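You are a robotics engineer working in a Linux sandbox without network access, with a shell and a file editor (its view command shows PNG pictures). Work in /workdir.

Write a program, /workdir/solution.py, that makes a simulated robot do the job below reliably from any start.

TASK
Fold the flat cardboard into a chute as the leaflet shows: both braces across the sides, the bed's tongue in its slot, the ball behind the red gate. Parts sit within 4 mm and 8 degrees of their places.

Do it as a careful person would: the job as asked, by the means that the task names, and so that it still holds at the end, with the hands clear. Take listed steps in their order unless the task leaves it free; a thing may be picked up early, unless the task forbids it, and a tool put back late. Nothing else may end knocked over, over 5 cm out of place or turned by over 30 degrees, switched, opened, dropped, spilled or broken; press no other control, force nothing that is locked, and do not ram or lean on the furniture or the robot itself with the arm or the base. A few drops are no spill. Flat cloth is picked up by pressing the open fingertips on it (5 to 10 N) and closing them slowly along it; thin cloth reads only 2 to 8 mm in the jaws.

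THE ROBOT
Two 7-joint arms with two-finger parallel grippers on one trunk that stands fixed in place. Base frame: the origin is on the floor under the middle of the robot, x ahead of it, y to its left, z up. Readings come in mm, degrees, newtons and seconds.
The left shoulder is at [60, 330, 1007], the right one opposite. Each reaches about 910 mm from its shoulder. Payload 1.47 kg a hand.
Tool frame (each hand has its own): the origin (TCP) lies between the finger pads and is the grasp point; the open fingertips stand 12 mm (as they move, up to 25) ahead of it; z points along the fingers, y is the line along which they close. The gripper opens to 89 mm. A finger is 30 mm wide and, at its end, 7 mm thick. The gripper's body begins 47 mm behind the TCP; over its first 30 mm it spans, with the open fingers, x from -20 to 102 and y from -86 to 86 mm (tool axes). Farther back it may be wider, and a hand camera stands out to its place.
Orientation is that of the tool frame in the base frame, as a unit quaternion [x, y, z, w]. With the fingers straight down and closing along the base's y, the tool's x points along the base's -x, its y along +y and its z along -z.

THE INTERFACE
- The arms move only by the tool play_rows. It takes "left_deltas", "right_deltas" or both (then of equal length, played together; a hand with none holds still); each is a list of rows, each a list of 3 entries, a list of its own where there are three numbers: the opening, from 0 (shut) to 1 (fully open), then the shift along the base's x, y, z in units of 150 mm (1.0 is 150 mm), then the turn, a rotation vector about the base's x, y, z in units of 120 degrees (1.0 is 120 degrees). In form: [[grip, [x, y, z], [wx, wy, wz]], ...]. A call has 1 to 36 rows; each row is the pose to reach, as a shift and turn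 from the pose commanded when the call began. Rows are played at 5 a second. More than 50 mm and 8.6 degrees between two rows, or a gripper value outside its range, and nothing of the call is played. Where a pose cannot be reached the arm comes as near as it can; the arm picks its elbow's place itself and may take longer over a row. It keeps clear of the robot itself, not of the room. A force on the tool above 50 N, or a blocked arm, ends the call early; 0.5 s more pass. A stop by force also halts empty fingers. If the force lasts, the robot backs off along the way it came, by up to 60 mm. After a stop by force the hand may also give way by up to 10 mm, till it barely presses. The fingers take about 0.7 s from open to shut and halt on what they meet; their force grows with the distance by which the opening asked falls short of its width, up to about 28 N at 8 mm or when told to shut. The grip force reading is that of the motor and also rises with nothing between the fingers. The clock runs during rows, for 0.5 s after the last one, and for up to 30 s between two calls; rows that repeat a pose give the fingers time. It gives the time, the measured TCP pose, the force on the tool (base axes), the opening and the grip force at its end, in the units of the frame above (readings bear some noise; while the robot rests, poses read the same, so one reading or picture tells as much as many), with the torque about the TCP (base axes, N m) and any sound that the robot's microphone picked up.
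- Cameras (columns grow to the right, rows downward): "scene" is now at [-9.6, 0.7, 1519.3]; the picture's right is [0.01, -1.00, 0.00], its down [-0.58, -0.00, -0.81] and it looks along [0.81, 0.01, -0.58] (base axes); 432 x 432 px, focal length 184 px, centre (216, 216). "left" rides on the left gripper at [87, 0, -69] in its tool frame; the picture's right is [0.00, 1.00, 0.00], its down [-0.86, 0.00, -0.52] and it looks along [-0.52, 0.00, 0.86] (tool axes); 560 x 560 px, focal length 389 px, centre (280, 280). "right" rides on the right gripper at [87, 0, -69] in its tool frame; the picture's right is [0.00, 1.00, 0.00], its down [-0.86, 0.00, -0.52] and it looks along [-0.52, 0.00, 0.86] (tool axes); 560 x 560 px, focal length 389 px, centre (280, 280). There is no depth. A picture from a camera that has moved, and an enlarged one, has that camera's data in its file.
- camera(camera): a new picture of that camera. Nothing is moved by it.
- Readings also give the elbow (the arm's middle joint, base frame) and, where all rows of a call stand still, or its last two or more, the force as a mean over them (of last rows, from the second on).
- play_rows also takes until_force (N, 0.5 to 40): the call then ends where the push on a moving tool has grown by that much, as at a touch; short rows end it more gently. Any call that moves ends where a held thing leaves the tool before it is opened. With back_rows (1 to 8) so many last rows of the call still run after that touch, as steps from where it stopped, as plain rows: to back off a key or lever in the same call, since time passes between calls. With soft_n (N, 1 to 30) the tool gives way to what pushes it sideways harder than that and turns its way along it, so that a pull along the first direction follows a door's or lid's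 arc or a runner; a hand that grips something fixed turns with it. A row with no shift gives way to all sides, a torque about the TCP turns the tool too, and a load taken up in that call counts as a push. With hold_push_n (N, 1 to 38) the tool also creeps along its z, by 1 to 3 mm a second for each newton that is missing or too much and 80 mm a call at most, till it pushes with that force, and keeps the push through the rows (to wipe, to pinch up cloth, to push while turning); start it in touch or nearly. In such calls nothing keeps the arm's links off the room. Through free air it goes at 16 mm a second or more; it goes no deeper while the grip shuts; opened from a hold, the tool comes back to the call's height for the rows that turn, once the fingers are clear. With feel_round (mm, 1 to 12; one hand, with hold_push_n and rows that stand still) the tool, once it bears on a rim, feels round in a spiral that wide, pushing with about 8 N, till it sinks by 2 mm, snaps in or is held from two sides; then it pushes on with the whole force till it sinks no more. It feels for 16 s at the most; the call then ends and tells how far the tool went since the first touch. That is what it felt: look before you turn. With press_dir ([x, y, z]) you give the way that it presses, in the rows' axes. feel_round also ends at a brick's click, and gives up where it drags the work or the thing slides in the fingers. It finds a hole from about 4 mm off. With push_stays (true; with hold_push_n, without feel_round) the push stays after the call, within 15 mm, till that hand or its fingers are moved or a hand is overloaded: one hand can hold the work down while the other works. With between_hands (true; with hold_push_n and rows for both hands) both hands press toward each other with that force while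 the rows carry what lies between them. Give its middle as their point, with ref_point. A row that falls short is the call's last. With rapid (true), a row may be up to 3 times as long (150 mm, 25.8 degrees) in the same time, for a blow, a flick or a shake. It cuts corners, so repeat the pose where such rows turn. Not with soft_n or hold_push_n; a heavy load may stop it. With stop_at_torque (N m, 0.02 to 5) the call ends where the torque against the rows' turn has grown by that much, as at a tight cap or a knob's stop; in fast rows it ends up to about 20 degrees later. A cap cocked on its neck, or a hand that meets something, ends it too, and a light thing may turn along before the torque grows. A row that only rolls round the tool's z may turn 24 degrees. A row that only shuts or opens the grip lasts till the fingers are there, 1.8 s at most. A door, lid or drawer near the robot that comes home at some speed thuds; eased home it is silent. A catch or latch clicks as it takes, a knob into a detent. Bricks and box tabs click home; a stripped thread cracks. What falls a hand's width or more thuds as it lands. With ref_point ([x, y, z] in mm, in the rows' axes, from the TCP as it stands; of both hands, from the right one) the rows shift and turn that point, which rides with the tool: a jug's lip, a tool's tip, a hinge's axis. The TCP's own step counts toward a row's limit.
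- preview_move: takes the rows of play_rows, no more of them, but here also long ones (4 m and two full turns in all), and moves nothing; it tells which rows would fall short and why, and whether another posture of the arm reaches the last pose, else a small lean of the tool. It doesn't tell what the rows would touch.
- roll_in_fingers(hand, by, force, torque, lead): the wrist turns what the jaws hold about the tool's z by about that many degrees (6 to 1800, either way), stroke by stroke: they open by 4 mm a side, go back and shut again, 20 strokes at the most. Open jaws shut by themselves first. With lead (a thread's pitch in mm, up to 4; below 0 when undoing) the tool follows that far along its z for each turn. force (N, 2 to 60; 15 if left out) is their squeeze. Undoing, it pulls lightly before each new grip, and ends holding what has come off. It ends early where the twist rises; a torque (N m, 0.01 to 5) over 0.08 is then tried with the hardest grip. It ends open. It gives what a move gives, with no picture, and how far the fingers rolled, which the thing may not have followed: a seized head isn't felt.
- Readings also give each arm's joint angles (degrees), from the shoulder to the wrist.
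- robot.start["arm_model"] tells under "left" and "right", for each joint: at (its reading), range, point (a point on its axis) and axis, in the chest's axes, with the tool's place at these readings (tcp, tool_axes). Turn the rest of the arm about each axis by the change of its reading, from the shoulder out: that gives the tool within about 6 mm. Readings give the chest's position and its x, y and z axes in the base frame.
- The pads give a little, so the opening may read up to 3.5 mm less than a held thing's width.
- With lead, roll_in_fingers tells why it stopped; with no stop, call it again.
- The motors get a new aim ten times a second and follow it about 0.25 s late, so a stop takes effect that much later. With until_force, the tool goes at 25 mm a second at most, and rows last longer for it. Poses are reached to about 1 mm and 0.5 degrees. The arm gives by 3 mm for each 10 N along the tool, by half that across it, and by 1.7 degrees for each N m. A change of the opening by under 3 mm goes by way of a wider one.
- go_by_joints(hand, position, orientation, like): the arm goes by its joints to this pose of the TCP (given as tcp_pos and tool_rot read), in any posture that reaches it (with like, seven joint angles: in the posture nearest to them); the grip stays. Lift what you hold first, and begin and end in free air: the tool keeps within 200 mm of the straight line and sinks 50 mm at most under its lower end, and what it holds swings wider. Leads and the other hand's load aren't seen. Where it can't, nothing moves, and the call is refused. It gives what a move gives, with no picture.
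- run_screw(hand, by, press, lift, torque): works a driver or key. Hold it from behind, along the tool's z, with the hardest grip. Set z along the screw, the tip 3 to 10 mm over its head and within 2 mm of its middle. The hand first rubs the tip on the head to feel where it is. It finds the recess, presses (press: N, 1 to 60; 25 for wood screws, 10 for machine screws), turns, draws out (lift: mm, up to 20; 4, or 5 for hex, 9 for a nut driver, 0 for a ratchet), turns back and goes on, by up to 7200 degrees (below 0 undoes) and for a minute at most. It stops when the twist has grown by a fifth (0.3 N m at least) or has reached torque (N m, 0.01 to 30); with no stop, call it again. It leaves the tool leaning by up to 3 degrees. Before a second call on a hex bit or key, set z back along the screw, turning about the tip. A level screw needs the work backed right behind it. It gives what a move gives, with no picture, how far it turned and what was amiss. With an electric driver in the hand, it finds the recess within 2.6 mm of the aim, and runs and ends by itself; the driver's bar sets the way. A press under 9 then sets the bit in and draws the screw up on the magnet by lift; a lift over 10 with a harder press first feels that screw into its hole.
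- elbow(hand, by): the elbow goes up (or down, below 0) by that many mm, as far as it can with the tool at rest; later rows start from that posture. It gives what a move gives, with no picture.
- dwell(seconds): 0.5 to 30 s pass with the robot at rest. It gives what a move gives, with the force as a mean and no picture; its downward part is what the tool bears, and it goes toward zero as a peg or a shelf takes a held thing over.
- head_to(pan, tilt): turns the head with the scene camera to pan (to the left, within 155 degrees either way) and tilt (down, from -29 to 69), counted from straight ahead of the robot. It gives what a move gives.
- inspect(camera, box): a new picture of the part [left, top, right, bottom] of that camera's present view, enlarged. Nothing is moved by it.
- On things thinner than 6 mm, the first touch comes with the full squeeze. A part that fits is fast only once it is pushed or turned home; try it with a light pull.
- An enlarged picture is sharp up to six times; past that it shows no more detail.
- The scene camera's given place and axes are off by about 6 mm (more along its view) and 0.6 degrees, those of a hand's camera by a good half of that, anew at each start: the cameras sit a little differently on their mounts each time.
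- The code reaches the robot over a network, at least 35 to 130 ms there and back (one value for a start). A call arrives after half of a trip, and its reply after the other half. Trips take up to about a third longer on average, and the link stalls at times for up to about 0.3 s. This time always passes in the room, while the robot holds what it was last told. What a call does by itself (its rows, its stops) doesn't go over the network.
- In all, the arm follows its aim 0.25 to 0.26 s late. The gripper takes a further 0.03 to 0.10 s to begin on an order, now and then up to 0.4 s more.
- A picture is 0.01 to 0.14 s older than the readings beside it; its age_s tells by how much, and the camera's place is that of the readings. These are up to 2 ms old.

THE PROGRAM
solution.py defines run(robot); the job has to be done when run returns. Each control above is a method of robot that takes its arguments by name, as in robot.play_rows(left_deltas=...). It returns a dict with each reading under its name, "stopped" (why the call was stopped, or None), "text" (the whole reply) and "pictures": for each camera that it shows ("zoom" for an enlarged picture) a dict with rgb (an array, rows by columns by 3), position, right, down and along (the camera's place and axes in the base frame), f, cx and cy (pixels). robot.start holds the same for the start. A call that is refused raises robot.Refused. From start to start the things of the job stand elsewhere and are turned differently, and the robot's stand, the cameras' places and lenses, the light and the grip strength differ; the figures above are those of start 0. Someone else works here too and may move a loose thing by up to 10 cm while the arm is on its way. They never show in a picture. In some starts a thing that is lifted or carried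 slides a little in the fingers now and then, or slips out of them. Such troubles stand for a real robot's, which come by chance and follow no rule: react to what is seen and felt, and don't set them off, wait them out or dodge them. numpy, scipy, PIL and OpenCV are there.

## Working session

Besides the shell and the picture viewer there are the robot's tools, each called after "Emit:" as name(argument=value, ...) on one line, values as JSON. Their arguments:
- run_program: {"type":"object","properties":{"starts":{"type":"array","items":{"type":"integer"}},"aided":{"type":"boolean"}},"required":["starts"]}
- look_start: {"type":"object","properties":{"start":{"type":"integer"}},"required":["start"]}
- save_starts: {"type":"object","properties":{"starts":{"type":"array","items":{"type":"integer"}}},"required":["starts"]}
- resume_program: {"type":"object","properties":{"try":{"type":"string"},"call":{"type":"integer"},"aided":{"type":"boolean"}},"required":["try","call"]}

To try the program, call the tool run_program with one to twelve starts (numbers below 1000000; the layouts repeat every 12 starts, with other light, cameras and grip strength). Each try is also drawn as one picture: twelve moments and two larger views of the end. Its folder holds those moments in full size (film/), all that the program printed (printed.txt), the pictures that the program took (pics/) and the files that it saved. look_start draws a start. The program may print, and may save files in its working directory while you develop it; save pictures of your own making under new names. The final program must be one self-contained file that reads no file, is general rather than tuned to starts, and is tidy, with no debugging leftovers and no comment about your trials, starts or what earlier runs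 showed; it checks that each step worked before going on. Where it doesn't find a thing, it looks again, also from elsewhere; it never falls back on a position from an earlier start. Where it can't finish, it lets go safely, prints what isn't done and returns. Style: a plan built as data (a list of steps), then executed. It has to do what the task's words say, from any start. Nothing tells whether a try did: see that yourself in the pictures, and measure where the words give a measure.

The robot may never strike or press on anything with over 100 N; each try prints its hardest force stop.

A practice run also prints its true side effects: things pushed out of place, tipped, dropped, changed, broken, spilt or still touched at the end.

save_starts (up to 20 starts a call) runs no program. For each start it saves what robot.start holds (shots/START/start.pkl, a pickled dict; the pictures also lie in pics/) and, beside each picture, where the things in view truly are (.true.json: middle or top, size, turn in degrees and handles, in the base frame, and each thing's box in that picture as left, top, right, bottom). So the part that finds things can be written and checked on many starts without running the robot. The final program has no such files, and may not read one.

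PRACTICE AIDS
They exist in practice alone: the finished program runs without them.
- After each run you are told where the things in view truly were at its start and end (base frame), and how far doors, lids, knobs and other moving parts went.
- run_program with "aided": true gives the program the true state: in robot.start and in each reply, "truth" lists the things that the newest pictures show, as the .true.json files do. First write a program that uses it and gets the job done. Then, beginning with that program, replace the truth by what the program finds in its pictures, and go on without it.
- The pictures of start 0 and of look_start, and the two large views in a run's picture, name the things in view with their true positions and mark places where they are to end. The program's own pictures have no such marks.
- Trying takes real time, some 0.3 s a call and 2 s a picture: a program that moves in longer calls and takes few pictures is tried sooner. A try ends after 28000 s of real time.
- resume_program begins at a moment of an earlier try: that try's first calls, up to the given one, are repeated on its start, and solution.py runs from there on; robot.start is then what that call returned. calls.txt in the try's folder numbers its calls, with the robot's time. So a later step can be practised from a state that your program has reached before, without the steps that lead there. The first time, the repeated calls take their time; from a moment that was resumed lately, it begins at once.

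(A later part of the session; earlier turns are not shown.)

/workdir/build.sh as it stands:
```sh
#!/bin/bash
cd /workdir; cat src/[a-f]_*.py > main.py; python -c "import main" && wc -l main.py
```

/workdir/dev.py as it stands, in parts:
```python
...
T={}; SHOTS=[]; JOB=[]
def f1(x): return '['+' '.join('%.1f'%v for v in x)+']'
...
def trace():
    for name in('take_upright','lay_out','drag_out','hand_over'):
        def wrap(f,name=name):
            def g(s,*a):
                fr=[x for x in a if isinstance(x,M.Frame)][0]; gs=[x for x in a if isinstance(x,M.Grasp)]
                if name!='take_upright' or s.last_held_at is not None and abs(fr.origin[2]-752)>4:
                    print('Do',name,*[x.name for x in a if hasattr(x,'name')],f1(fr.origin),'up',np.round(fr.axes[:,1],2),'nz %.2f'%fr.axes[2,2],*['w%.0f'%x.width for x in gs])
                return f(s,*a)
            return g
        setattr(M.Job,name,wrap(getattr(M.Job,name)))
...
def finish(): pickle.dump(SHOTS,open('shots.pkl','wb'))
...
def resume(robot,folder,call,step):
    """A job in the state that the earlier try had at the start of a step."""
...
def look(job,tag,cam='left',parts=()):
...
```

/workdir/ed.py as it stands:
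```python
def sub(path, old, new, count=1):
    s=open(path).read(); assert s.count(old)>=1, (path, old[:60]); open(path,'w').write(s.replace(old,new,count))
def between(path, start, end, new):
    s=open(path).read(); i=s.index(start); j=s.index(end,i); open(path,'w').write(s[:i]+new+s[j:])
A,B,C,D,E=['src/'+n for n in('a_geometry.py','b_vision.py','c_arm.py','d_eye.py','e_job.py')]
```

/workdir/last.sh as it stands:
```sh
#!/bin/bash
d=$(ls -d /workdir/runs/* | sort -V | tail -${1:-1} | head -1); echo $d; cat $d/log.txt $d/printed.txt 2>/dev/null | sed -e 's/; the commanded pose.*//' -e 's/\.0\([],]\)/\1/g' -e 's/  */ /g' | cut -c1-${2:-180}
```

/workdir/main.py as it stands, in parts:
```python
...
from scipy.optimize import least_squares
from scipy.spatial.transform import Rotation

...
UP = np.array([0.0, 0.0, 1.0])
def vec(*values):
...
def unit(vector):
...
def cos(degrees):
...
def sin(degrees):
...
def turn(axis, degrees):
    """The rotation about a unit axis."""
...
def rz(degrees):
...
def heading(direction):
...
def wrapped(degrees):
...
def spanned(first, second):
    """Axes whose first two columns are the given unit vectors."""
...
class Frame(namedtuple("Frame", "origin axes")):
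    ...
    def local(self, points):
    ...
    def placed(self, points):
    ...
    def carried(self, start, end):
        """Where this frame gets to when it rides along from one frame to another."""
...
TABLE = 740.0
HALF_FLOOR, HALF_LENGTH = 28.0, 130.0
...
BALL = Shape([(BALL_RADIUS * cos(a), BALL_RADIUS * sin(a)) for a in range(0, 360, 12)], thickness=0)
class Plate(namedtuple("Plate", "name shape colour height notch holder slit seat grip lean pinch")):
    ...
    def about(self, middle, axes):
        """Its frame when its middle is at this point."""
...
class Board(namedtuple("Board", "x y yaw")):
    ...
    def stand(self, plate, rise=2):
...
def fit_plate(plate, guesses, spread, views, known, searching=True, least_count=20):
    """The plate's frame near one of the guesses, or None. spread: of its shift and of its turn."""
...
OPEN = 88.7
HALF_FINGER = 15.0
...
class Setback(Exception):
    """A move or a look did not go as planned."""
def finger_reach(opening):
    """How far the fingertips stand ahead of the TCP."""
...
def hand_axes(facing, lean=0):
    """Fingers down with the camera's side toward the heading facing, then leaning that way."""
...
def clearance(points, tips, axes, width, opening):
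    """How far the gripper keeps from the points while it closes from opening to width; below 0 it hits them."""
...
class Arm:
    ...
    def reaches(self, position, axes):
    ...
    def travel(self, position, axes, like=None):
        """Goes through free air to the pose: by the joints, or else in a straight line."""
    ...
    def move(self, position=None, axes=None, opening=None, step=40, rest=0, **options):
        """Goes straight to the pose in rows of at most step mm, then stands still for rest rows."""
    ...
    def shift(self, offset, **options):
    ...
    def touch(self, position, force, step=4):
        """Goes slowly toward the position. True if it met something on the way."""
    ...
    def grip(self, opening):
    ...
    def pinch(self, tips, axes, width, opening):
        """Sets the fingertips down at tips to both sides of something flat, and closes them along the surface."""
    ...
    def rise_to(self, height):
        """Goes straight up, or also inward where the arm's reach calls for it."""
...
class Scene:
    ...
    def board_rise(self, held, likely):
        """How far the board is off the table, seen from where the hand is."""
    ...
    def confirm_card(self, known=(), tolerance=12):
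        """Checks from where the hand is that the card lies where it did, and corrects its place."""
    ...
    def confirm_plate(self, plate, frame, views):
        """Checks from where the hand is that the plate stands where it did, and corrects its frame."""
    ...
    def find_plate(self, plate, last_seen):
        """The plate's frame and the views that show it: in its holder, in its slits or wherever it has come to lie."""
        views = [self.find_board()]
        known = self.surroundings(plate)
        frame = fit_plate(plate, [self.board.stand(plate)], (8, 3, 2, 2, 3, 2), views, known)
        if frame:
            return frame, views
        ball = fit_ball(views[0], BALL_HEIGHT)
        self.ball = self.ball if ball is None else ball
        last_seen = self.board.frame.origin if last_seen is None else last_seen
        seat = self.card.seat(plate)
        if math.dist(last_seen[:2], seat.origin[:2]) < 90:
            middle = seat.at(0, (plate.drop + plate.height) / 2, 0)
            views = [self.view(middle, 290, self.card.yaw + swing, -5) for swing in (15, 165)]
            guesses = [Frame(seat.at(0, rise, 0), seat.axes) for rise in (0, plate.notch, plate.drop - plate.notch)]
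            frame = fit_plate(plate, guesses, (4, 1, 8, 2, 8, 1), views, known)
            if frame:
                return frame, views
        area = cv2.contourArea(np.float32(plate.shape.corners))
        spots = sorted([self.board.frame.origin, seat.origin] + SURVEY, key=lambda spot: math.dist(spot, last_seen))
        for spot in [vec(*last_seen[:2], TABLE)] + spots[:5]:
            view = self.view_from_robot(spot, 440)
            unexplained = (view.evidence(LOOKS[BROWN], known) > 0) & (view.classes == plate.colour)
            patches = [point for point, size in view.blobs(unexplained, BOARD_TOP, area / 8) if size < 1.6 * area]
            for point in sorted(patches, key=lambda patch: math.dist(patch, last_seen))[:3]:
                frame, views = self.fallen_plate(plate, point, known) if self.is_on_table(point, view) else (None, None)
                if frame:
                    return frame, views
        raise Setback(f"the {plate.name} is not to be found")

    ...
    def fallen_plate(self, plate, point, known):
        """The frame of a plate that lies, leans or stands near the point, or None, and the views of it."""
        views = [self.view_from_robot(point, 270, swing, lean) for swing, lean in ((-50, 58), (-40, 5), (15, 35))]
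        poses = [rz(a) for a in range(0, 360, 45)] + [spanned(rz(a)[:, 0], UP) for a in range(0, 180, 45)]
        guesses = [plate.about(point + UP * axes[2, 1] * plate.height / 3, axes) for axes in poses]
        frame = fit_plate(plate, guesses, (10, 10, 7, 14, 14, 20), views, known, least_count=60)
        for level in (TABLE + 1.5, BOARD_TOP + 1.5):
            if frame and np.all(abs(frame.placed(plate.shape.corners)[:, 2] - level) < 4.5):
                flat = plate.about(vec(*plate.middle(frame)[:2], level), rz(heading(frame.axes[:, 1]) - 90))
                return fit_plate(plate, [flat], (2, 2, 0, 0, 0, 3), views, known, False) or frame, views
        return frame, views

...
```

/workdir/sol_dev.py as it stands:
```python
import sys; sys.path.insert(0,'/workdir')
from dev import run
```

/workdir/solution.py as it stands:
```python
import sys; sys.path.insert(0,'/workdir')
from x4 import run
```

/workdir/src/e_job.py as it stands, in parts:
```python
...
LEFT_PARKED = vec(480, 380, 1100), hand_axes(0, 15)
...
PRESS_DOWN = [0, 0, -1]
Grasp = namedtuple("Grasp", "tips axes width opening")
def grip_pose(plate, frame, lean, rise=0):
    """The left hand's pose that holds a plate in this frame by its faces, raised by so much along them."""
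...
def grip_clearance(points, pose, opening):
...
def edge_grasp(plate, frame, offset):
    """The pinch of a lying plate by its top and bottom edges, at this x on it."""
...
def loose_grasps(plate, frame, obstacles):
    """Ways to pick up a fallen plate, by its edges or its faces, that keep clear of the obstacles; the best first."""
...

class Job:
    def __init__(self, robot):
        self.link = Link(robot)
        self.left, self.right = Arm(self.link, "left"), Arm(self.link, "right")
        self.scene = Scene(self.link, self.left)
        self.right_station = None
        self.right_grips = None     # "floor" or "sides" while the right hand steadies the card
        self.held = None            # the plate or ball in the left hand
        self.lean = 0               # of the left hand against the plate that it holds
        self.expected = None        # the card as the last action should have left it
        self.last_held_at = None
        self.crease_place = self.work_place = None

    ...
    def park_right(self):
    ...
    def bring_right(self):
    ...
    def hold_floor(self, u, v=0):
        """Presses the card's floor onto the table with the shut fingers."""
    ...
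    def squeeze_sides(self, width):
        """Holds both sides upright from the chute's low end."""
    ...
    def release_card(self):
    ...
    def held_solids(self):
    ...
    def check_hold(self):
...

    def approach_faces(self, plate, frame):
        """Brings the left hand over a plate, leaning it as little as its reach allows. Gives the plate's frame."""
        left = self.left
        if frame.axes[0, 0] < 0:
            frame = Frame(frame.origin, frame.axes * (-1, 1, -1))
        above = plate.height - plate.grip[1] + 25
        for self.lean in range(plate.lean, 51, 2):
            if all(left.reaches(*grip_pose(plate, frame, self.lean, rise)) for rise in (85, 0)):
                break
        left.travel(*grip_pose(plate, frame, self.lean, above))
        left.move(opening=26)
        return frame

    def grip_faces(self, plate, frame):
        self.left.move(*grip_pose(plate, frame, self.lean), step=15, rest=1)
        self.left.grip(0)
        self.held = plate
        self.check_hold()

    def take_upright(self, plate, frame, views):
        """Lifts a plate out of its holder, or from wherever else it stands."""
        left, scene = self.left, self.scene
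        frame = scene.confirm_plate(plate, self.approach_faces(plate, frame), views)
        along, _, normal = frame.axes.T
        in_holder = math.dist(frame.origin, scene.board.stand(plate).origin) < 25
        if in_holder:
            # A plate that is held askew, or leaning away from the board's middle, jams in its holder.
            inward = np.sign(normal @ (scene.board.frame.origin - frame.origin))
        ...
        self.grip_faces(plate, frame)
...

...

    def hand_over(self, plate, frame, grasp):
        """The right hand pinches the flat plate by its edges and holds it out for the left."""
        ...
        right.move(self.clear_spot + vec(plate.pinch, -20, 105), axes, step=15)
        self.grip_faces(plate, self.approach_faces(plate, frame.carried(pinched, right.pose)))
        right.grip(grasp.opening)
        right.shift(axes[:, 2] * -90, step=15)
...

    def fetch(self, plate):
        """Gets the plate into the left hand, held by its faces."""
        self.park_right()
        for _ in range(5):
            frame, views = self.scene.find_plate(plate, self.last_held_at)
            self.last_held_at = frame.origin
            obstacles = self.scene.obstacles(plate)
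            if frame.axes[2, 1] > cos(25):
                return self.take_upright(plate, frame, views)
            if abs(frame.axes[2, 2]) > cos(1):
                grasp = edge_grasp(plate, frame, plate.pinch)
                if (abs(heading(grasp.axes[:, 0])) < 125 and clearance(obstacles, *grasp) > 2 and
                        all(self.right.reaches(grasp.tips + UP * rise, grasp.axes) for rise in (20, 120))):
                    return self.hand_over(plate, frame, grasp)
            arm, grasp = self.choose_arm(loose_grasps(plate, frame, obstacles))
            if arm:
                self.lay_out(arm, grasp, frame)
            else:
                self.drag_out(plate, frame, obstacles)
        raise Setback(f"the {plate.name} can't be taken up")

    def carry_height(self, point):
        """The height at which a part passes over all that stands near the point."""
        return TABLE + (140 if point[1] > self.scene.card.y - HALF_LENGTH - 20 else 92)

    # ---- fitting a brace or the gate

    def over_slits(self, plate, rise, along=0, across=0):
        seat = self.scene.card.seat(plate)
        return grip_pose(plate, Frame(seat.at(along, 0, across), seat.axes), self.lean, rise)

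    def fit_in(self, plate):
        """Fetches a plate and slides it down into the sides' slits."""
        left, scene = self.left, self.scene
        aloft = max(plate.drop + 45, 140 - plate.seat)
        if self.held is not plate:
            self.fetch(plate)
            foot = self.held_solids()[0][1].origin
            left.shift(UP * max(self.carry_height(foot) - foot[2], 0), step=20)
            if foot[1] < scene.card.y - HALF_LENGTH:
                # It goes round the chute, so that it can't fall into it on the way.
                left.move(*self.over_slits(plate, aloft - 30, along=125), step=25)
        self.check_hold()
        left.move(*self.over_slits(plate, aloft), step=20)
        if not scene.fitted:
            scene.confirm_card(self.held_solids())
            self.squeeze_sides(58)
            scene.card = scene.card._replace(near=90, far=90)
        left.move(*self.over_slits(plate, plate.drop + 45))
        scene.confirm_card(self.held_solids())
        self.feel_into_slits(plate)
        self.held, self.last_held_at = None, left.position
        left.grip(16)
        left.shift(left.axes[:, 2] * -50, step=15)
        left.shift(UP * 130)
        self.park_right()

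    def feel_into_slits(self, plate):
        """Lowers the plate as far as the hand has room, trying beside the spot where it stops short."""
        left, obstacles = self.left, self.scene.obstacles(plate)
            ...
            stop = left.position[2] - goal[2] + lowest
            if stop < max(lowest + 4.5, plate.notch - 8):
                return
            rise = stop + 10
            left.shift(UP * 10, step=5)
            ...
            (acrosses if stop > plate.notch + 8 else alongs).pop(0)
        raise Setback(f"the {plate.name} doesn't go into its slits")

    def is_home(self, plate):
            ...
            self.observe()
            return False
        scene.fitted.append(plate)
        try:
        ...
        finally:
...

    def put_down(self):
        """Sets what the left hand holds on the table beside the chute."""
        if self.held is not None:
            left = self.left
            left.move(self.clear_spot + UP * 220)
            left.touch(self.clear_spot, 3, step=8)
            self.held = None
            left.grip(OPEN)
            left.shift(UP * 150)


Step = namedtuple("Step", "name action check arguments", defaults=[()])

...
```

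```bash
cd /workdir && ./last.sh 1 400 | sed -e 's/L \[.*\] (\[/ ([/' | cut -c1-150
```

```text
/workdir/runs/062_start16
 >1000 start  ([617, 47, 749], -3, 102)
 #2 touch right True left [0.2 1.1 16.3] w0.1
0 3 775.3 [616.4 59.4 773.1] [-0.3, 0.1, 0.3]
 >1001 after  ([617, 47, 749], -3, 102)
 #7 touch right True left [1.4 1.5 16.1] w0.1
0 8 775.1 [620.2 58.3 772.5] [0.8, -1.6, 4.7]
 >1002 after  ([617, 47, 749], -3, 102)
 #12 touch right True left [1.0 0.0 18.2] w25.6
25 3 777.2 [618.1 58.3 776.6] [-0.7, -1.2, 2.8]
 >1003 after  ([618, 55, 748], -3, 100)
 #17 touch right True left [0.6 1.2 19] w25.0
25 8 777.0 [620.5 66.1 774.9] [0.2, -1.8, 4.7]
 >1004 after  ([619, 55, 748], -3, 100)
 #22 touch right True left [0.8 -0.3 16.1] w0.0
0 8 774.1 [621.8 65.4 771.8] [1, -1.8, 6.2]
 >1005 after  ([619, 55, 748], -3, 100)
 #27 touch right True left [-0.6 -0.2 19.4] w24.9
25 15 777.4 [621.9 64.1 775. ] [0.5, -4.4, 12.8]
 >1006 after  ([619, 56, 747], -3, 100)
```

```bash
cd /workdir && cat > x4.py <<'EOF'
from dev import *
def run(robot):
    job=resume(robot,'061_start17',173,6); L=job.left
    def pos(): 
        look(job,'','left'); return np.array(T['tall brace']['centre'],float)
    try:
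        c=np.array([689,228,741.]); L.travel(c+M.UP*130,M.hand_axes(0)); c=pos(); sg=1
        for op,force,lean,way in ((0,3,0,(0,1,0)),(25,3,0,(0,1,0)),(25,8,0,(1,0,0)),(0,3,20,(0,1,0)),(0,3,20,(1,0,0)),(25,3,20,(0,1,0)),(25,8,20,(1,0,0)),(0,5,45,(0,1,0)),(25,5,45,(1,0,0)),(45,8,0,(1,0,0)),(45,2,0,(1,0,0))):
            ax=M.hand_axes(0,lean); off=-ax@M.vec(-15*(lean>0),0,M.finger_reach(op))
            L.move(c+off+M.UP*12,ax,opening=op)
            L.touch(c+off-M.UP*5,2.5,step=8); z=L.measured
            L.move(rest=2,hold_push_n=force,press_dir=[0,0,-1]); sg=-sg
            L.shift(M.vec(*way)*15*sg,step=4,hold_push_n=force,press_dir=[0,0,-1]); F=job.link.readings['left_wrist_force']; d=L.measured-z
            L.shift(M.UP*30,step=6); n=pos(); print('R',op,force,lean,d,F,n-c); c=n
    finally: finish()
EOF
```

```text
(no output)
```

Emit:
resume_program(try="061_start17", call=173, aided=true)

```text
start 17: the program ran to its end; ended at 428 s after 68 calls; force stops 0; side effects: none; picture: runs/063_start17/film.png
truly, at the start (base frame, mm): fold-up chute middle [643.0, 167.0, 741.0], turned -95.0 degrees; tall brace middle [751.0, -122.0, 785.0], turned 0.0 degrees; low brace middle [756.0, -52.0, 767.0], turned 0.0 degrees; red gate middle [626.0, -53.0, 784.0], turned 0.0 degrees; orange ball middle [631.0, -123.0, 771.0], turned -90.0 degrees; fold-up chute near side middle [576.0, 198.0, 741.0], turned to 0.0 degrees (shut 90.0, open 0.0); yellow towel middle [575.0, -361.0, 768.0]; small parts board middle [691.0, -88.0, 751.0], turned -90.0 degrees; fold-up chute back wall middle [658.0, 339.0, 741.0], turned to -0.0 degrees (shut 90.0, open 0.0); fold-up chute far side middle [715.0, 186.0, 741.0], turned to 0.0 degrees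 (shut 90.0, open 0.0)
truly, at the end (base frame, mm): fold-up chute middle [509.0, 279.0, 741.0], turned -92.0 degrees; tall brace middle [659.0, 230.0, 741.0], turned -3.0 degrees; orange ball middle [631.0, -124.0, 771.0], turned -90.0 degrees; fold-up chute far side middle [560.0, 302.0, 777.0], turned to 59.0 degrees (shut 90.0, open 0.0); fold-up chute near side middle [463.0, 304.0, 779.0], turned to 63.0 degrees (shut 90.0, open 0.0); fold-up chute back wall middle [514.0, 447.0, 760.0], turned to 25.1 degrees (shut 90.0, open 0.0); small parts board middle [691.0, -89.0, 751.0], turned -90.0 degrees; chute leaflet middle [958.0, 357.0, 873.0], turned -98.0 degrees; fold-up chute long bed middle [518.0, 603.0, 829.0], turned to -1.5 degrees (shut 109.0, open 0.0); yellow towel middle [575.0, -361.0, 768.0]
truly, parts that move: fold-up chute near side turns from 90 (shut) to 0 (open) degrees: 0 at the start, 0 to 118.6 on the way, 63 at the end; fold-up chute back wall turns from 90 (shut) to 0 (open) degrees: -0 at the start, -0 to 75.5 on the way, 25.1 at the end; fold-up chute far side turns from 90 (shut) to 0 (open) degrees: 0 at the start, 0 to 127.6 on the way, 59 at the end; fold-up chute long bed turns from 109 (shut) to 0 (open) degrees: 0 at the start, -2.1 to 1.8 on the way, -1.5 at the end
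```

```bash
cd /workdir && ./last.sh 1 400 | grep -E "^R|Err|STOP" | cut -c1-150
```

```text
R 0 3 0 [ 0. -14.9 -0.2] [0.9, 0.4, 1.8] [ 1. -9. 0.]
R 25 3 0 [-0.2 15.1 0.1] [0.1, -0.7, 1.7] [0. 6. 0.]
R 25 8 0 [-11. 0.1 -0.1] [2, -0.1, 7.6] [-10. -1. 0.]
R 0 3 20 [-1.1 14.5 0.1] [0.8, -1.1, 2] [2. 8. 0.]
R 0 3 20 [-15.3 -0.4 -0.2] [1, -0.6, 3.6] [-10. -1. 0.]
R 25 3 20 [ 0.4 15. -0.1] [-0.1, -1.1, 4] [1. 7. 0.]
R 25 8 20 [-10.4 0.4 0. ] [2.2, -0.9, 7.3] [-9. 0. 0.]
R 0 5 45 [ 0. 15.6 -8.2] [0.2, 0.3, -0.4] [0. 0. 0.]
R 25 5 45 [-13.5 1.1 -0.1] [1.8, -0.3, 4.4] [-11. 1. 0.]
R 45 8 0 [14.6 -1.2 -0.2] [-1.9, 0.3, 9] [13. -1. 0.]
R 45 2 0 [-14.8 0.5 -0.2] [1.4, -0.5, 2.1] [-7. 0. 0.]
```

```bash
cd /workdir && python - <<'EOF'
from ed import *
sub(A,'from scipy.spatial.transform','from scipy.spatial import cKDTree\nfrom scipy.spatial.transform')
between(D,'''                flat = plate.about(''','''        return frame, views

    def find_ball''','''                frame = plate.about(vec(*plate.middle(frame)[:2], level), rz(heading(frame.axes[:, 1]) - 90))
''')
sub(E,'''class Job:''','''def nudges(plate, frame, obstacles, goal):
    """Ways to slide a fallen plate into the open, as the shut fingers' place and their stroke; the best first."""
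    rim, middle = frame.placed(plate.shape.points), plate.middle(frame)
    lowest = rim[:, 2].min()
    in_the_way = cKDTree(obstacles[obstacles[:, 2] > lowest + 3, :2])
    rated = []
    for direction in range(0, 360, 30):
        way, axes = rz(direction)[:, 0], hand_axes(direction % 180 - 90)
        crowding = sum(np.mean(in_the_way.query((rim + way * far)[:, :2])[0] < 14) for far in (20, 40, 60))
        cost = crowding + math.dist(middle + way * 60, goal) / 500
        # It is pushed from behind, or drawn along under the fingertips, which only works on the smooth table.
        behind = min(rim[abs((rim - middle) @ axes[:, 0]) < HALF_FINGER], key=lambda point: point @ way)
        foot = rim[rim[:, 2] < lowest + 2].mean(0)
        for tips, drawn in ((behind - way * 13 - UP * 3, False), (foot + (middle - foot) * 0.4, True)):
            fingers = Grasp(tips, axes, 0, 0)
            if min(clearance(obstacles, *fingers._replace(tips=tips + way * far)) for far in (0, 25, 50)) > 1:
                rated.append((cost + (drawn != (lowest < TABLE + 6)), (fingers, way * 65, drawn)))
    return [nudge for _, nudge in sorted(rated, key=lambda item: item[0])]


class Job:''')
between(E,'    def approach_faces(self','    def grip_faces(','''    def least_lean(self, plate, frame):
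        """The left hand's least lean that lets it reach the plate and lift it."""
        return next((lean for lean in range(plate.lean, 50, 2)
                     if all(self.left.reaches(*grip_pose(plate, frame, lean, rise)) for rise in (85, 0))), 50)

    def approach_faces(self, plate, frame):
        self.lean = self.least_lean(plate, frame)
        self.left.travel(*grip_pose(plate, frame, self.lean, plate.height - plate.grip[1] + 25))
        self.left.move(opening=26)

''')
between(E,'    def take_upright(self','    def hand_over(','''    def take_from_holder(self, plate, frame, views):
        left, scene = self.left, self.scene
        self.approach_faces(plate, frame)
        frame = scene.confirm_plate(plate, frame, views)
        # A plate that is held askew, or leaning away from the board's middle, jams in its holder.
        along, _, normal = frame.axes.T
        inward = np.sign(normal @ (scene.board.frame.origin - frame.origin))
        normal = unit(normal * (1, 1, 0) - UP * sin(0.5) * inward)
        along = unit(along - normal * (along @ normal))
        self.grip_faces(plate, plate.about(plate.middle(frame), spanned(along, np.cross(normal, along))))
        left.shift(UP * 16, step=4)
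        left.shift(UP * 14)
        if scene.board_rise(self.held_solids(), 30) > 10:
            left.shift(UP * -30, step=4)
            left.grip(26)
            raise Setback("the part sticks in its holder")

    def take_upright(self, plate, frame):
        self.approach_faces(plate, frame)
        self.hold_chute_against(plate.middle(frame))
        self.grip_faces(plate, frame)
        self.left.shift(frame.axes[:, 1] * 40, step=6)

    def hold_chute_against(self, point):
        """Holds the still unbraced chute down if a part at this point may be caught in it."""
        u, v, _ = self.scene.card.frame.local(point)
        if not self.scene.fitted and -HALF_LENGTH - 30 < u < 0 and abs(v) < 95:
            self.release_card()
            self.hold_floor(80)

    @property
    def clear_spot(self):
        """The free strip of table between the chute and the board."""
        card, board = self.scene.card, self.scene.board
        return vec(self.work_place.x + 10, (card.y - HALF_LENGTH + board.y + 85) / 2, TABLE)

    def carry_height(self, point):
        """The height at which a part passes over all that stands near the point."""
        return TABLE + (140 if point[1] > self.scene.card.y - HALF_LENGTH - 20 else 92)

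    def arm_for(self, grasp):
        """An arm that reaches the grasp, or None."""
        arms = (self.left, self.right) if grasp.tips[1] > self.clear_spot[1] - 60 else (self.right, self.left)
        return next((arm for arm in arms
                     if all(arm.reaches(grasp.tips - grasp.axes[:, 2] * back, grasp.axes) for back in (120, 20))), None)

    def bring_over(self, arm, grasp):
        if arm is self.right:
            self.left.travel(*LEFT_PARKED)
            self.bring_right()
        arm.travel(grasp.tips - grasp.axes[:, 2] * 120, grasp.axes)

    def set_down(self, arm, axes, overhang):
        """Lays what the hand holds on the clear spot; overhang is how far that may reach below the fingertips."""
        self.last_held_at = self.clear_spot
        arm.rise_to(self.carry_height(arm.position) + finger_reach(0) + overhang)
        if arm is self.left:
            self.park_right()
        arm.move(vec(*self.clear_spot[:2], arm.position[2]), axes, step=15)
        arm.move(self.clear_spot + UP * (45 + overhang), step=15)
        arm.touch(self.clear_spot + UP * 10, 2.5)
        self.held = None
        arm.grip(min(arm.width + 18, OPEN))
        arm.shift(axes[:, 2] * -90, step=15)
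        arm.shift(UP * 70)
        self.park_right()

    def lay_out(self, arm, grasp, frame):
        """Picks a fallen plate up and lays it flat on the clear spot, turning its top edge to the left."""
        self.bring_over(arm, grasp)
        if arm is self.left:
            self.hold_chute_against(grasp.tips)
        if grasp.width > 3:
            arm.pinch(*grasp)
            arm.shift(UP * 15, step=5)
            facing = heading(grasp.axes[:, 0])
            swing = np.clip(wrapped(90 - heading(frame.axes[:, 1])), max(-90, -120 - facing), min(90, 120 - facing))
            self.set_down(arm, rz(swing) @ grasp.axes, 0)
        else:
            arm.move(grasp.tips - grasp.axes[:, 2] * finger_reach(0), opening=grasp.opening, step=12, rest=1)
            arm.grip(0)
            arm.shift(grasp.axes[:, 2] * -15 + UP * 15, step=5)
            self.set_down(arm, turn((1, 0, 0), -45 if arm is self.left else 45) @ hand_axes(0), 60)

    def slide_out(self, arm, fingers, stroke, drawn):
        """Slides a plate that can't be gripped into the open."""
        self.bring_over(arm, fingers)
        place = fingers.tips + UP * finger_reach(0)
        arm.move(place + UP * 30, opening=0, step=20, rest=1)
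        if drawn:
            arm.touch(place - UP * 12, 2.5)
            arm.shift(stroke, step=4, hold_push_n=4, press_dir=PRESS_DOWN)
        else:
            arm.shift(UP * (1 if arm.touch(place - UP * 2, 2.5) else 0))
            arm.touch(arm.position + stroke, 3)
        arm.shift(UP * 30, step=6)
        arm.shift(UP * 110)
        self.park_right()

''')
sub(E,'''        self.grip_faces(plate, self.approach_faces(plate, frame.carried(pinched, right.pose)))
''','''        frame = frame.carried(pinched, right.pose)
        self.approach_faces(plate, frame)
        self.grip_faces(plate, frame)
''')
between(E,'    def fetch(self','    # ---- fitting a brace','''    def fetch(self, plate):
        """Gets the plate into the left hand, held by its faces."""
        scene = self.scene
        self.park_right()
        for _ in range(6):
            frame, views = scene.find_plate(plate, self.last_held_at)
            unmoved = self.last_held_at is not None and math.dist(self.found_at, frame.origin) < 8
            self.vain_tries = self.vain_tries + 1 if unmoved else 0
            self.found_at = self.last_held_at = frame.origin
            obstacles = scene.obstacles(plate)
            if frame.axes[2, 1] > cos(40):
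                frame = frame if frame.axes[0, 0] > 0 else Frame(frame.origin, frame.axes * (-1, 1, -1))
                if math.dist(frame.origin, scene.board.stand(plate).origin) < 25 and frame.axes[2, 1] > cos(12):
                    return self.take_from_holder(plate, frame, views)
                if grip_clearance(obstacles, grip_pose(plate, frame, self.least_lean(plate, frame)), 26) > 0:
                    return self.take_upright(plate, frame)
            if abs(frame.axes[2, 2]) > cos(1) and self.vain_tries < 2:
                grasp = edge_grasp(plate, frame, plate.pinch)
                if (abs(heading(grasp.axes[:, 0])) < 125 and clearance(obstacles, *grasp) > 2 and
                        all(self.right.reaches(grasp.tips + UP * rise, grasp.axes) for rise in (20, 120))):
                    return self.hand_over(plate, frame, grasp)
            self.get_into_the_open(plate, frame, obstacles)
        raise Setback(f"the {plate.name} can't be taken up")

    def get_into_the_open(self, plate, frame, obstacles):
        """Carries or slides a fallen plate toward the clear spot, in another way after each vain try."""
        for grasp in loose_grasps(plate, frame, obstacles)[self.vain_tries:15] if self.vain_tries % 4 < 2 else []:
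            if self.arm_for(grasp):
                return self.lay_out(self.arm_for(grasp), grasp, frame)
        ways = nudges(plate, frame, obstacles, self.clear_spot)
        for fingers, stroke, drawn in ways[self.vain_tries:] + ways:
            if self.arm_for(fingers):
                return self.slide_out(self.arm_for(fingers), fingers, stroke, drawn)
        raise Setback(f"the {plate.name} lies out of reach")

''')
between(E,'        aloft = max(plate.drop + 45','        left.grip(16)','''        if self.held is not plate:
            self.fetch(plate)
            foot = self.held_solids()[0][1].origin
            left.shift(UP * max(self.carry_height(foot) - foot[2], 0), step=20)
            self.release_card()
        # It goes round the chute and waits beside it, so as not to fall into it.
        left.move(*self.over_slits(plate, plate.drop + 20, along=135), step=25)
        self.check_hold()
        if not scene.fitted:
            scene.confirm_card(self.held_solids())
            self.squeeze_sides(58)
            scene.card = scene.card._replace(near=90, far=90)
        left.move(*self.over_slits(plate, plate.drop + 45), step=20)
        scene.confirm_card(self.held_solids())
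        if not self.feel_into_slits(plate):
            self.hold_chute_against(left.position)
            self.put_down()
            raise Setback(f"the {plate.name} doesn't go into its slits as it is held")
        self.held, self.last_held_at = None, left.position
''')
sub(E,'''trying beside the spot where it stops short."""''','''trying beside the spot where it stops short. True if it is in."""''')
sub(E,'''plate.notch - 8):
                return
''','''plate.notch - 8):
                return True
''')
sub(E,'''        raise Setback(f"the {plate.name} doesn't go into its slits")
''','''        return False
''')
between(E,'    def put_down(self','Step = namedtuple','''    def put_down(self):
        """Lays what the left hand holds on the table beside the chute."""
        if self.held is BALL:
            self.set_down(self.left, self.left.axes, 0)
        elif self.held:
            self.set_down(self.left, turn((1, 0, 0), -45) @ hand_axes(0, self.lean), 40)


''')
sub(E,'''        self.last_held_at = None
        self.crease''','''        self.last_held_at = None    # where to look for a part that has left its holder
        self.found_at, self.vain_tries = np.zeros(3), 0
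        self.crease''')
sub('dev.py',"('take_upright','lay_out','drag_out','hand_over')","('take_upright','lay_out','hand_over')")
sub('dev.py','''                if name!='take_upright' or s.last_held_at is not None and abs(fr.origin[2]-752)>4:
                    print''','''                if 1:
                    print''')
sub('dev.py','''DROP=1''','''    so=M.Job.slide_out
    def g2(s,arm,f,stroke,drawn): print('Do slide_out',arm.name,f1(f.tips),f1(stroke),drawn); return so(s,arm,f,stroke,drawn)
    M.Job.slide_out=g2
DROP=1''')
EOF
./build.sh; cp sol_dev.py solution.py
cat > br.sh <<'EOF'
#!/bin/bash
# brief logs of a run number: only troubles
for d in $(ls -d /workdir/runs/$1_start$4* | sort -V); do echo "--- $(basename $d)"; grep -v "^==" $d/log.txt | grep -E "BAD|FORCE|STOP|REFUSED|^[a-zA-Z]|Error|reach" | grep -vE "dev drop|fit_plate.* s0\.[0-3].*BAD|^slide|^[a-z].*held thing" | sed -E -e 's/([0-9]{2,})\.[0-9]/\1/g' -e 's/\.0([] ,])/\1/g' -e 's/ +/ /g' -e 's/; the commanded.*//' -e 's/^Not done: ([^;]*).*/NOT DONE \1/' -e 's/stopped in row//' -e 's/The chute is built.*/OK/' | cut -c1-${2:-150} | uniq | head -${3:-14}; done
EOF
```

```text
1624 main.py
```

Emit:
run_program(starts=[12,14,16,19,21,22], aided=true)

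```text
start 12: the program ran to its end; ended at 951 s after 522 calls; force stops 6, the hardest at 56 N; side effects: none; picture: runs/064_start12/film.png
truly, at the start (base frame, mm): fold-up chute middle [684.0, 202.0, 741.0], turned -98.0 degrees; tall brace middle [709.0, -68.0, 785.0], turned -2.0 degrees; low brace middle [717.0, 2.0, 767.0], turned -2.0 degrees; red gate middle [587.0, 7.0, 784.0], turned -2.0 degrees; orange ball middle [589.0, -63.0, 771.0], turned -92.0 degrees; small parts board middle [651.0, -31.0, 751.0], turned -92.0 degrees; fold-up chute near side middle [619.0, 235.0, 741.0], turned to 0.0 degrees (shut 90.0, open 0.0); yellow towel middle [625.0, -311.0, 768.0]; fold-up chute far side middle [757.0, 217.0, 741.0], turned to 0.0 degrees (shut 90.0, open 0.0)
truly, at the end (base frame, mm): fold-up chute middle [574.0, 343.0, 741.0], turned -83.0 degrees; tall brace middle [561.0, 442.0, 776.0], turned -173.0 degrees; low brace middle [575.0, 333.0, 758.0], turned 7.0 degrees; orange ball middle [590.0, -63.0, 771.0], turned -92.0 degrees; fold-up chute back wall middle [557.0, 477.0, 784.0], turned to 82.7 degrees (shut 90.0, open 0.0); fold-up chute far side middle [599.0, 371.0, 783.0], turned to 89.0 degrees (shut 90.0, open 0.0); fold-up chute long bed middle [571.0, 362.0, 785.0], turned to 116.1 degrees (shut 109.0, open 0.0); fold-up chute near side middle [542.0, 363.0, 783.0], turned to 88.6 degrees (shut 90.0, open 0.0); yellow towel middle [625.0, -311.0, 768.0]; chute leaflet middle [958.0, 264.0, 873.0], turned -103.0 degrees
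truly, parts that move: fold-up chute near side turns from 90 (shut) to 0 (open) degrees: 0 at the start, 0 to 126 on the way, 88.6 at the end; fold-up chute far side turns from 90 (shut) to 0 (open) degrees: 0 at the start, 0 to 122.7 on the way, 89 at the end; fold-up chute back wall turns from 90 (shut) to 0 (open) degrees: -0 at the start, -0 to 112.1 on the way, 82.7 at the end; fold-up chute long bed turns from 109 (shut) to 0 (open) degrees: 0 at the start, -2.8 to 116.1 on the way, 116.1 at the end

start 14: the program ran to its end; ended at 1079 s after 563 calls; force stops 5, the hardest at 54 N; side effects: none; picture: runs/064_start14/film.png
truly, at the start (base frame, mm): fold-up chute middle [604.0, 121.0, 741.0], turned -102.0 degrees; tall brace middle [710.0, -177.0, 785.0], turned -6.0 degrees; low brace middle [723.0, -108.0, 767.0], turned -6.0 degrees; red gate middle [594.0, -94.0, 784.0], turned -6.0 degrees; orange ball middle [591.0, -164.0, 771.0], turned -96.0 degrees; fold-up chute near side middle [540.0, 159.0, 741.0], turned to 0.0 degrees (shut 90.0, open 0.0); fold-up chute back wall middle [639.0, 290.0, 741.0], turned to -0.0 degrees (shut 90.0, open 0.0); fold-up chute far side middle [677.0, 131.0, 741.0], turned to 0.0 degrees (shut 90.0, open 0.0); yellow towel middle [575.0, -411.0, 768.0]; fold-up chute long bed middle [674.0, 457.0, 741.0], turned to 0.0 degrees (shut 109.0, open 0.0); small parts board middle [655.0, -136.0, 751.0], turned -96.0 degrees
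truly, at the end (base frame, mm): fold-up chute middle [569.0, 218.0, 741.0], turned -89.0 degrees; tall brace middle [567.0, 317.0, 776.0], turned -179.0 degrees; low brace middle [569.0, 207.0, 758.0], turned 1.0 degrees; red gate middle [594.0, -95.0, 784.0], turned -6.0 degrees; orange ball middle [591.0, -165.0, 771.0], turned -97.0 degrees; fold-up chute back wall middle [567.0, 353.0, 784.0], turned to 82.7 degrees (shut 90.0, open 0.0); fold-up chute far side middle [597.0, 243.0, 783.0], turned to 90.6 degrees (shut 90.0, open 0.0); fold-up chute long bed middle [569.0, 238.0, 785.0], turned to 116.1 degrees (shut 109.0, open 0.0); fold-up chute near side middle [539.0, 242.0, 783.0], turned to 87.2 degrees (shut 90.0, open 0.0); chute leaflet middle [969.0, 254.0, 873.0], turned -75.0 degrees; yellow towel middle [575.0, -411.0, 768.0]
truly, parts that move: fold-up chute near side turns from 90 (shut) to 0 (open) degrees: 0 at the start, 0 to 120.4 on the way, 87.2 at the end; fold-up chute back wall turns from 90 (shut) to 0 (open) degrees: -0 at the start, -0 to 112.2 on the way, 82.7 at the end; fold-up chute far side turns from 90 (shut) to 0 (open) degrees: 0 at the start, 0 to 125.2 on the way, 90.6 at the end; fold-up chute long bed turns from 109 (shut) to 0 (open) degrees: 0 at the start, -2.3 to 116.1 on the way, 116.1 at the end

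start 16: the program ran to its end; ended at 1612 s after 877 calls; force stops 0; side effects: none; picture: runs/064_start16/film.png
truly, at the start (base frame, mm): fold-up chute middle [558.0, 240.0, 741.0], turned -93.0 degrees; tall brace middle [611.0, -71.0, 785.0], turned -3.0 degrees; low brace middle [620.0, -1.0, 767.0], turned -3.0 degrees; red gate middle [490.0, 6.0, 784.0], turned -3.0 degrees; orange ball middle [491.0, -64.0, 771.0], turned -93.0 degrees; fold-up chute near side middle [490.0, 269.0, 741.0], turned to 0.0 degrees (shut 90.0, open 0.0); fold-up chute far side middle [629.0, 261.0, 741.0], turned to 0.0 degrees (shut 90.0, open 0.0); fold-up chute back wall middle [568.0, 413.0, 741.0], turned to -0.0 degrees (shut 90.0, open 0.0); yellow towel middle [525.0, -311.0, 768.0]; small parts board middle [553.0, -33.0, 751.0], turned -93.0 degrees; chute leaflet middle [863.0, 252.0, 873.0], turned -81.0 degrees; fold-up chute long bed middle [578.0, 582.0, 741.0], turned to 0.0 degrees (shut 109.0, open 0.0)
truly, at the end (base frame, mm): fold-up chute middle [542.0, 274.0, 741.0], turned -105.0 degrees; tall brace middle [568.0, 371.0, 776.0], turned -15.0 degrees; low brace middle [540.0, 264.0, 758.0], turned -15.0 degrees; red gate middle [557.0, 326.0, 837.0], turned -15.0 degrees; orange ball middle [560.0, 349.0, 833.0], turned -55.0 degrees; fold-up chute near side middle [521.0, 305.0, 783.0], turned to 90.7 degrees (shut 90.0, open 0.0); fold-up chute long bed middle [544.0, 282.0, 785.0], turned to 108.2 degrees (shut 109.0, open 0.0); fold-up chute far side middle [576.0, 290.0, 783.0], turned to 88.0 degrees (shut 90.0, open 0.0); fold-up chute back wall middle [575.0, 399.0, 784.0], turned to 90.6 degrees (shut 90.0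, open 0.0); yellow towel middle [525.0, -311.0, 768.0]; chute leaflet middle [863.0, 252.0, 873.0], turned -81.0 degrees
truly, parts that move: fold-up chute near side turns from 90 (shut) to 0 (open) degrees: 0 at the start, 0 to 125 on the way, 90.7 at the end; fold-up chute far side turns from 90 (shut) to 0 (open) degrees: 0 at the start, 0 to 123.1 on the way, 88 at the end; fold-up chute back wall turns from 90 (shut) to 0 (open) degrees: -0 at the start, -0 to 112.1 on the way, 90.6 at the end; fold-up chute long bed turns from 109 (shut) to 0 (open) degrees: 0 at the start, -2.2 to 108.4 on the way, 108.2 at the end

start 19: the program ran to its end; ended at 925 s after 485 calls; force stops 0; side effects: none; picture: runs/064_start19/film.png
truly, at the start (base frame, mm): fold-up chute middle [637.0, 144.0, 741.0], turned -86.0 degrees; tall brace middle [712.0, -179.0, 785.0], turned -3.0 degrees; low brace middle [721.0, -109.0, 767.0], turned -3.0 degrees; red gate middle [591.0, -101.0, 784.0], turned -3.0 degrees; orange ball middle [592.0, -171.0, 771.0], turned -93.0 degrees; fold-up chute near side middle [566.0, 164.0, 741.0], turned to 0.0 degrees (shut 90.0, open 0.0); fold-up chute back wall middle [624.0, 317.0, 741.0], turned to -0.0 degrees (shut 90.0, open 0.0); fold-up chute far side middle [705.0, 174.0, 741.0], turned to 0.0 degrees (shut 90.0, open 0.0); fold-up chute long bed middle [611.0, 486.0, 741.0], turned to 0.0 degrees (shut 109.0, open 0.0); yellow towel middle [575.0, -411.0, 768.0]; small parts board middle [654.0, -140.0, 751.0], turned -93.0 degrees
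truly, at the end (base frame, mm): fold-up chute middle [562.0, 215.0, 741.0], turned -91.0 degrees; tall brace middle [564.0, 316.0, 776.0], turned -1.0 degrees; low brace middle [562.0, 204.0, 758.0], turned -1.0 degrees; red gate middle [563.0, 269.0, 837.0], turned -1.0 degrees; orange ball middle [563.0, 292.0, 833.0], turned -29.0 degrees; fold-up chute near side middle [534.0, 240.0, 783.0], turned to 89.4 degrees (shut 90.0, open 0.0); fold-up chute long bed middle [562.0, 222.0, 785.0], turned to 107.4 degrees (shut 109.0, open 0.0); fold-up chute far side middle [591.0, 239.0, 783.0], turned to 89.1 degrees (shut 90.0, open 0.0); fold-up chute back wall middle [564.0, 344.0, 784.0], turned to 91.5 degrees (shut 90.0, open 0.0); yellow towel middle [575.0, -411.0, 768.0]; chute leaflet middle [921.0, 182.0, 873.0], turned -99.0 degrees
truly, parts that move: fold-up chute near side turns from 90 (shut) to 0 (open) degrees: 0 at the start, 0 to 122.6 on the way, 89.4 at the end; fold-up chute back wall turns from 90 (shut) to 0 (open) degrees: -0 at the start, -0 to 112 on the way, 91.5 at the end; fold-up chute far side turns from 90 (shut) to 0 (open) degrees: 0 at the start, 0 to 123.1 on the way, 89.1 at the end; fold-up chute long bed turns from 109 (shut) to 0 (open) degrees: 0 at the start, -2.3 to 107.6 on the way, 107.4 at the end

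start 21: the program ran to its end; ended at 997 s after 553 calls; force stops 0; side effects: none; picture: runs/064_start21/film.png
truly, at the start (base frame, mm): fold-up chute middle [649.0, 67.0, 741.0], turned -92.0 degrees; tall brace middle [705.0, -220.0, 785.0], turned 9.0 degrees; low brace middle [699.0, -150.0, 767.0], turned 9.0 degrees; red gate middle [571.0, -171.0, 784.0], turned 9.0 degrees; orange ball middle [587.0, -239.0, 771.0], turned -81.0 degrees; fold-up chute near side middle [580.0, 95.0, 741.0], turned to 0.0 degrees (shut 90.0, open 0.0); small parts board middle [641.0, -195.0, 751.0], turned -81.0 degrees; yellow towel middle [625.0, -461.0, 768.0]; fold-up chute back wall middle [655.0, 240.0, 741.0], turned to -0.0 degrees (shut 90.0, open 0.0); fold-up chute far side middle [720.0, 89.0, 741.0], turned to 0.0 degrees (shut 90.0, open 0.0)
truly, at the end (base frame, mm): fold-up chute middle [571.0, 143.0, 741.0], turned -79.0 degrees; tall brace middle [551.0, 241.0, 776.0], turned 11.0 degrees; low brace middle [572.0, 133.0, 758.0], turned 11.0 degrees; red gate middle [559.0, 196.0, 837.0], turned 11.0 degrees; orange ball middle [556.0, 219.0, 834.0], turned 5.0 degrees; fold-up chute near side middle [537.0, 162.0, 783.0], turned to 87.9 degrees (shut 90.0, open 0.0); fold-up chute long bed middle [570.0, 149.0, 785.0], turned to 106.6 degrees (shut 109.0, open 0.0); fold-up chute far side middle [593.0, 172.0, 783.0], turned to 90.8 degrees (shut 90.0, open 0.0); fold-up chute back wall middle [547.0, 269.0, 784.0], turned to 92.3 degrees (shut 90.0, open 0.0)
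truly, parts that move: fold-up chute near side turns from 90 (shut) to 0 (open) degrees: 0 at the start, 0 to 122 on the way, 87.9 at the end; fold-up chute back wall turns from 90 (shut) to 0 (open) degrees: -0 at the start, -0 to 111.4 on the way, 92.3 at the end; fold-up chute far side turns from 90 (shut) to 0 (open) degrees: 0 at the start, 0 to 126.1 on the way, 90.8 at the end; fold-up chute long bed turns from 109 (shut) to 0 (open) degrees: 0 at the start, -2.2 to 107 on the way, 106.6 at the end

start 22: the program ran to its end; ended at 809 s after 437 calls; force stops 0; side effects: none; picture: runs/064_start22/film.png
truly, at the start (base frame, mm): fold-up chute middle [623.0, 193.0, 741.0], turned -88.0 degrees; tall brace middle [662.0, -77.0, 785.0], turned -2.0 degrees; low brace middle [670.0, -7.0, 767.0], turned -2.0 degrees; red gate middle [540.0, -2.0, 784.0], turned -2.0 degrees; orange ball middle [542.0, -72.0, 771.0], turned -92.0 degrees; fold-up chute near side middle [552.0, 215.0, 741.0], turned to 0.0 degrees (shut 90.0, open 0.0); yellow towel middle [575.0, -311.0, 768.0]; small parts board middle [603.0, -39.0, 751.0], turned -92.0 degrees; fold-up chute back wall middle [617.0, 365.0, 741.0], turned to -0.0 degrees (shut 90.0, open 0.0); fold-up chute far side middle [692.0, 219.0, 741.0], turned to 0.0 degrees (shut 90.0, open 0.0)
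truly, at the end (base frame, mm): fold-up chute middle [561.0, 310.0, 741.0], turned -92.0 degrees; tall brace middle [563.0, 410.0, 776.0], turned -2.0 degrees; low brace middle [561.0, 299.0, 758.0], turned -2.0 degrees; red gate middle [561.0, 364.0, 837.0], turned -2.0 degrees; orange ball middle [563.0, 387.0, 833.0], turned -34.0 degrees; fold-up chute near side middle [533.0, 335.0, 783.0], turned to 87.8 degrees (shut 90.0, open 0.0); fold-up chute long bed middle [562.0, 318.0, 785.0], turned to 108.8 degrees (shut 109.0, open 0.0); fold-up chute far side middle [590.0, 333.0, 783.0], turned to 90.9 degrees (shut 90.0, open 0.0); fold-up chute back wall middle [565.0, 440.0, 784.0], turned to 90.1 degrees (shut 90.0, open 0.0); yellow towel middle [575.0, -311.0, 768.0]
truly, parts that move: fold-up chute near side turns from 90 (shut) to 0 (open) degrees: 0 at the start, 0 to 121.1 on the way, 87.8 at the end; fold-up chute back wall turns from 90 (shut) to 0 (open) degrees: -0 at the start, -0 to 112.2 on the way, 90.1 at the end; fold-up chute far side turns from 90 (shut) to 0 (open) degrees: 0 at the start, 0 to 125.3 on the way, 90.9 at the end; fold-up chute long bed turns from 109 (shut) to 0 (open) degrees: 0 at the start, -2.5 to 108.8 on the way, 108.8 at the end
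```

```bash
cd /workdir; ./br.sh 064 130 30
```

```text
--- 064_start12
 STOP #84  6 (left hand): the force on the tool passed its limit at 50 N (the readings are from after the 
crease the sides' folds:  6 (left hand): the force on the tool passed its limit at 50 N (the readings are from after the stop)
DEV DROP tall brace 0 [652 -65 839]
 STOP #195  7 (left hand): the held thing left the tool
Do lay_out left [659 414 741] up [-0.1 1. 0. ] nz 1.00 w67
Do hand_over tall brace [541 88 741] up [-0. 1. 0.] nz 1.00 w67
DEV DROP low brace 1 [716 26 870]
fold the bed over and latch its tongue: the check failed
 STOP #425 stopped (right hand): the force on the tool passed its limit at 50 N (the readings are from after the stop); t
fold the bed over and latch its tongue: stopped (right hand): the force on the tool passed its limit at 50 N (the readings are fro
 STOP #448 stopped (left hand): the force on the tool passed its limit at 50 N (the readings are from after the stop); th
fold the bed over and latch its tongue: stopped (left hand): the force on the tool passed its limit at 50 N (the readings are from
 STOP #471 stopped (left hand): the force on the tool passed its limit at 50 N (the readings are from after the stop); th
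fold the bed over and latch its tongue: stopped (left hand): the force on the tool passed its limit at 50 N (the readings are from
 STOP #494 stopped (left hand): the force on the tool passed its limit at 50 N (the readings are from after the stop); th
fold the bed over and latch its tongue: stopped (left hand): the force on the tool passed its limit at 50 N (the readings are from
 STOP #517 stopped (left hand): the force on the tool passed its limit at 56 N (the readings are from after the stop); th
fold the bed over and latch its tongue: stopped (left hand): the force on the tool passed its limit at 56 N (the readings are from
NOT DONE fold the bed over and latch its tongue
--- 064_start14
DEV DROP tall brace 2 [559 312 926]
Do slide_out left [659 251 741] [-0 -65 0] True
Do slide_out left [662 216 741] [-0 -65 0] True
Do slide_out left [664 178 741] [-0 -65 0] True
Do lay_out left [643 59 741] up [1. 0. 0.] nz 1.00 w67
 STOP #277  11 (left hand): the held thing left the tool
Do hand_over tall brace [617 37 741] up [0.9 0.4 0. ] nz 1.00 w67
DEV DROP low brace 1 [690 153 874]
Do take_upright low brace [698 131 741] up [ 0. -0. 1.] nz -0.01
fold the bed over and latch its tongue: the check failed
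 STOP #476 stopped (left hand): the force on the tool passed its limit at 50 N (the readings are from after the stop); th
fold the bed over and latch its tongue: stopped (left hand): the force on the tool passed its limit at 50 N (the readings are from
 STOP #490  3 (right hand): the force on the tool passed its limit at 50 N (the readings are from after the
fold the bed over and latch its tongue:  3 (right hand): the force on the tool passed its limit at 50 N (the readings are from aft
 STOP #512 stopped (left hand): the force on the tool passed its limit at 54 N (the readings are from after the stop); th
fold the bed over and latch its tongue: stopped (left hand): the force on the tool passed its limit at 54 N (the readings are from
 STOP #535 stopped (left hand): the force on the tool passed its limit at 50 N (the readings are from after the stop); th
fold the bed over and latch its tongue: stopped (left hand): the force on the tool passed its limit at 50 N (the readings are from
 STOP #558 stopped (left hand): the force on the tool passed its limit at 50 N (the readings are from after the stop); th
fold the bed over and latch its tongue: stopped (left hand): the force on the tool passed its limit at 50 N (the readings are from
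NOT DONE fold the bed over and latch its tongue
--- 064_start16
DEV DROP tall brace 1 [571 28 880]
Do slide_out left [626 69 745] [0 65 0] True
Do slide_out left [626 71 745] [0 65 0] True
Do slide_out left [626 72 745] [32 56 0] True
Do slide_out left [627 72 745] [56 32 0] True
Do slide_out left [628 72 745] [-56 32 0] True
Do slide_out left [627 74 745] [65 0 0] True
fit the tall brace: the tall brace can't be taken up
Do slide_out left [637 72 745] [0 65 0] True
Do lay_out left [667 137 741] up [0.5 0.9 0. ] nz 1.00 w67
Do hand_over tall brace [559 84 741] up [0. 1. 0.] nz 1.00 w67
DEV DROP low brace 1 [681 232 870]
Do take_upright low brace [674 219 741] up [ 0. -0. 1.] nz -0.01
DEV DROP red gate 1 [690 348 905]
Do lay_out left [686 345 741] up [0. 1. 0.] nz 1.00 w65
Do lay_out left [560 86 742] up [0. 1. 0.1] nz 1.00 w65
 STOP #619  3 (left hand): the held thing left the tool
Do lay_out left [560 84 741] up [0. 1. 0.1] nz 0.99 w65
fit the red gate: the left hand's pinch missed
Do slide_out left [561 96 743] [-65 0 0] True
Do hand_over red gate [511 78 741] up [0. 1. 0.] nz 1.00 w45
fit the red gate: the cardboard has moved
fit the red gate: the red gate doesn't go into its slits as it is held
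Do lay_out left [559 61 741] up [-0. 1. 0.] nz 1.00 w65
Do hand_over red gate [560 65 741] up [-0. 1. 0.] nz 1.00 w45
OK
--- 064_start19
 STOP #29  4 (left hand): the held thing left the tool
DEV DROP tall brace 1 [640 259 908]
Do lay_out left [673 245 741] up [0. 1. 0.] nz 1.00 w67
Do hand_over tall brace [542 -20 741] up [0. 1. 0.] nz 1.00 w67
DEV DROP low brace 1 [713 -60 872]
Do take_upright low brace [722 -70 750] up [-0. -0. 1.] nz -0.02
DEV DROP red gate 1 [628 14 890]
Do hand_over red gate [621 3 741] up [0.1 1. 0. ] nz 1.00 w45
OK
--- 064_start21
DEV DROP tall brace 3 [501 257 904]
DEV DROP low brace 2 [652 146 882]
Do take_upright low brace [665 144 741] up [-0. -0. 1.] nz -0.01
fit the low brace: the cardboard has moved
DEV DROP red gate 2 [586 197 928]
 #376 fit_plate [668 206 790 1.4 -34 5 8] red gate err [-12 0.5 17] s0.47 n150 BAD
Do lay_out left [661 205 799] up [ 0.6 0.1 -0.8] nz -0.00 w3
Do lay_out left [547 -41 741] up [ 0.5 -0.9 0. ] nz 1.00 w65
Do lay_out left [531 -62 741] up [0.9 0.5 0. ] nz 1.00 w65
Do hand_over red gate [559 -79 741] up [0. 1. 0.] nz 1.00 w45
OK
--- 064_start22
DEV DROP tall brace 1 [612 47 882]
Do slide_out left [666 74 741] [-56 32 0] True
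Do hand_over tall brace [622 64 741] up [0.1 1. 0. ] nz 1.00 w67
DEV DROP low brace 1 [687 181 869]
Do take_upright low brace [680 163 741] up [ 0. -0. 1.] nz -0.01
DEV DROP red gate 3 [565 365 899]
OK
```

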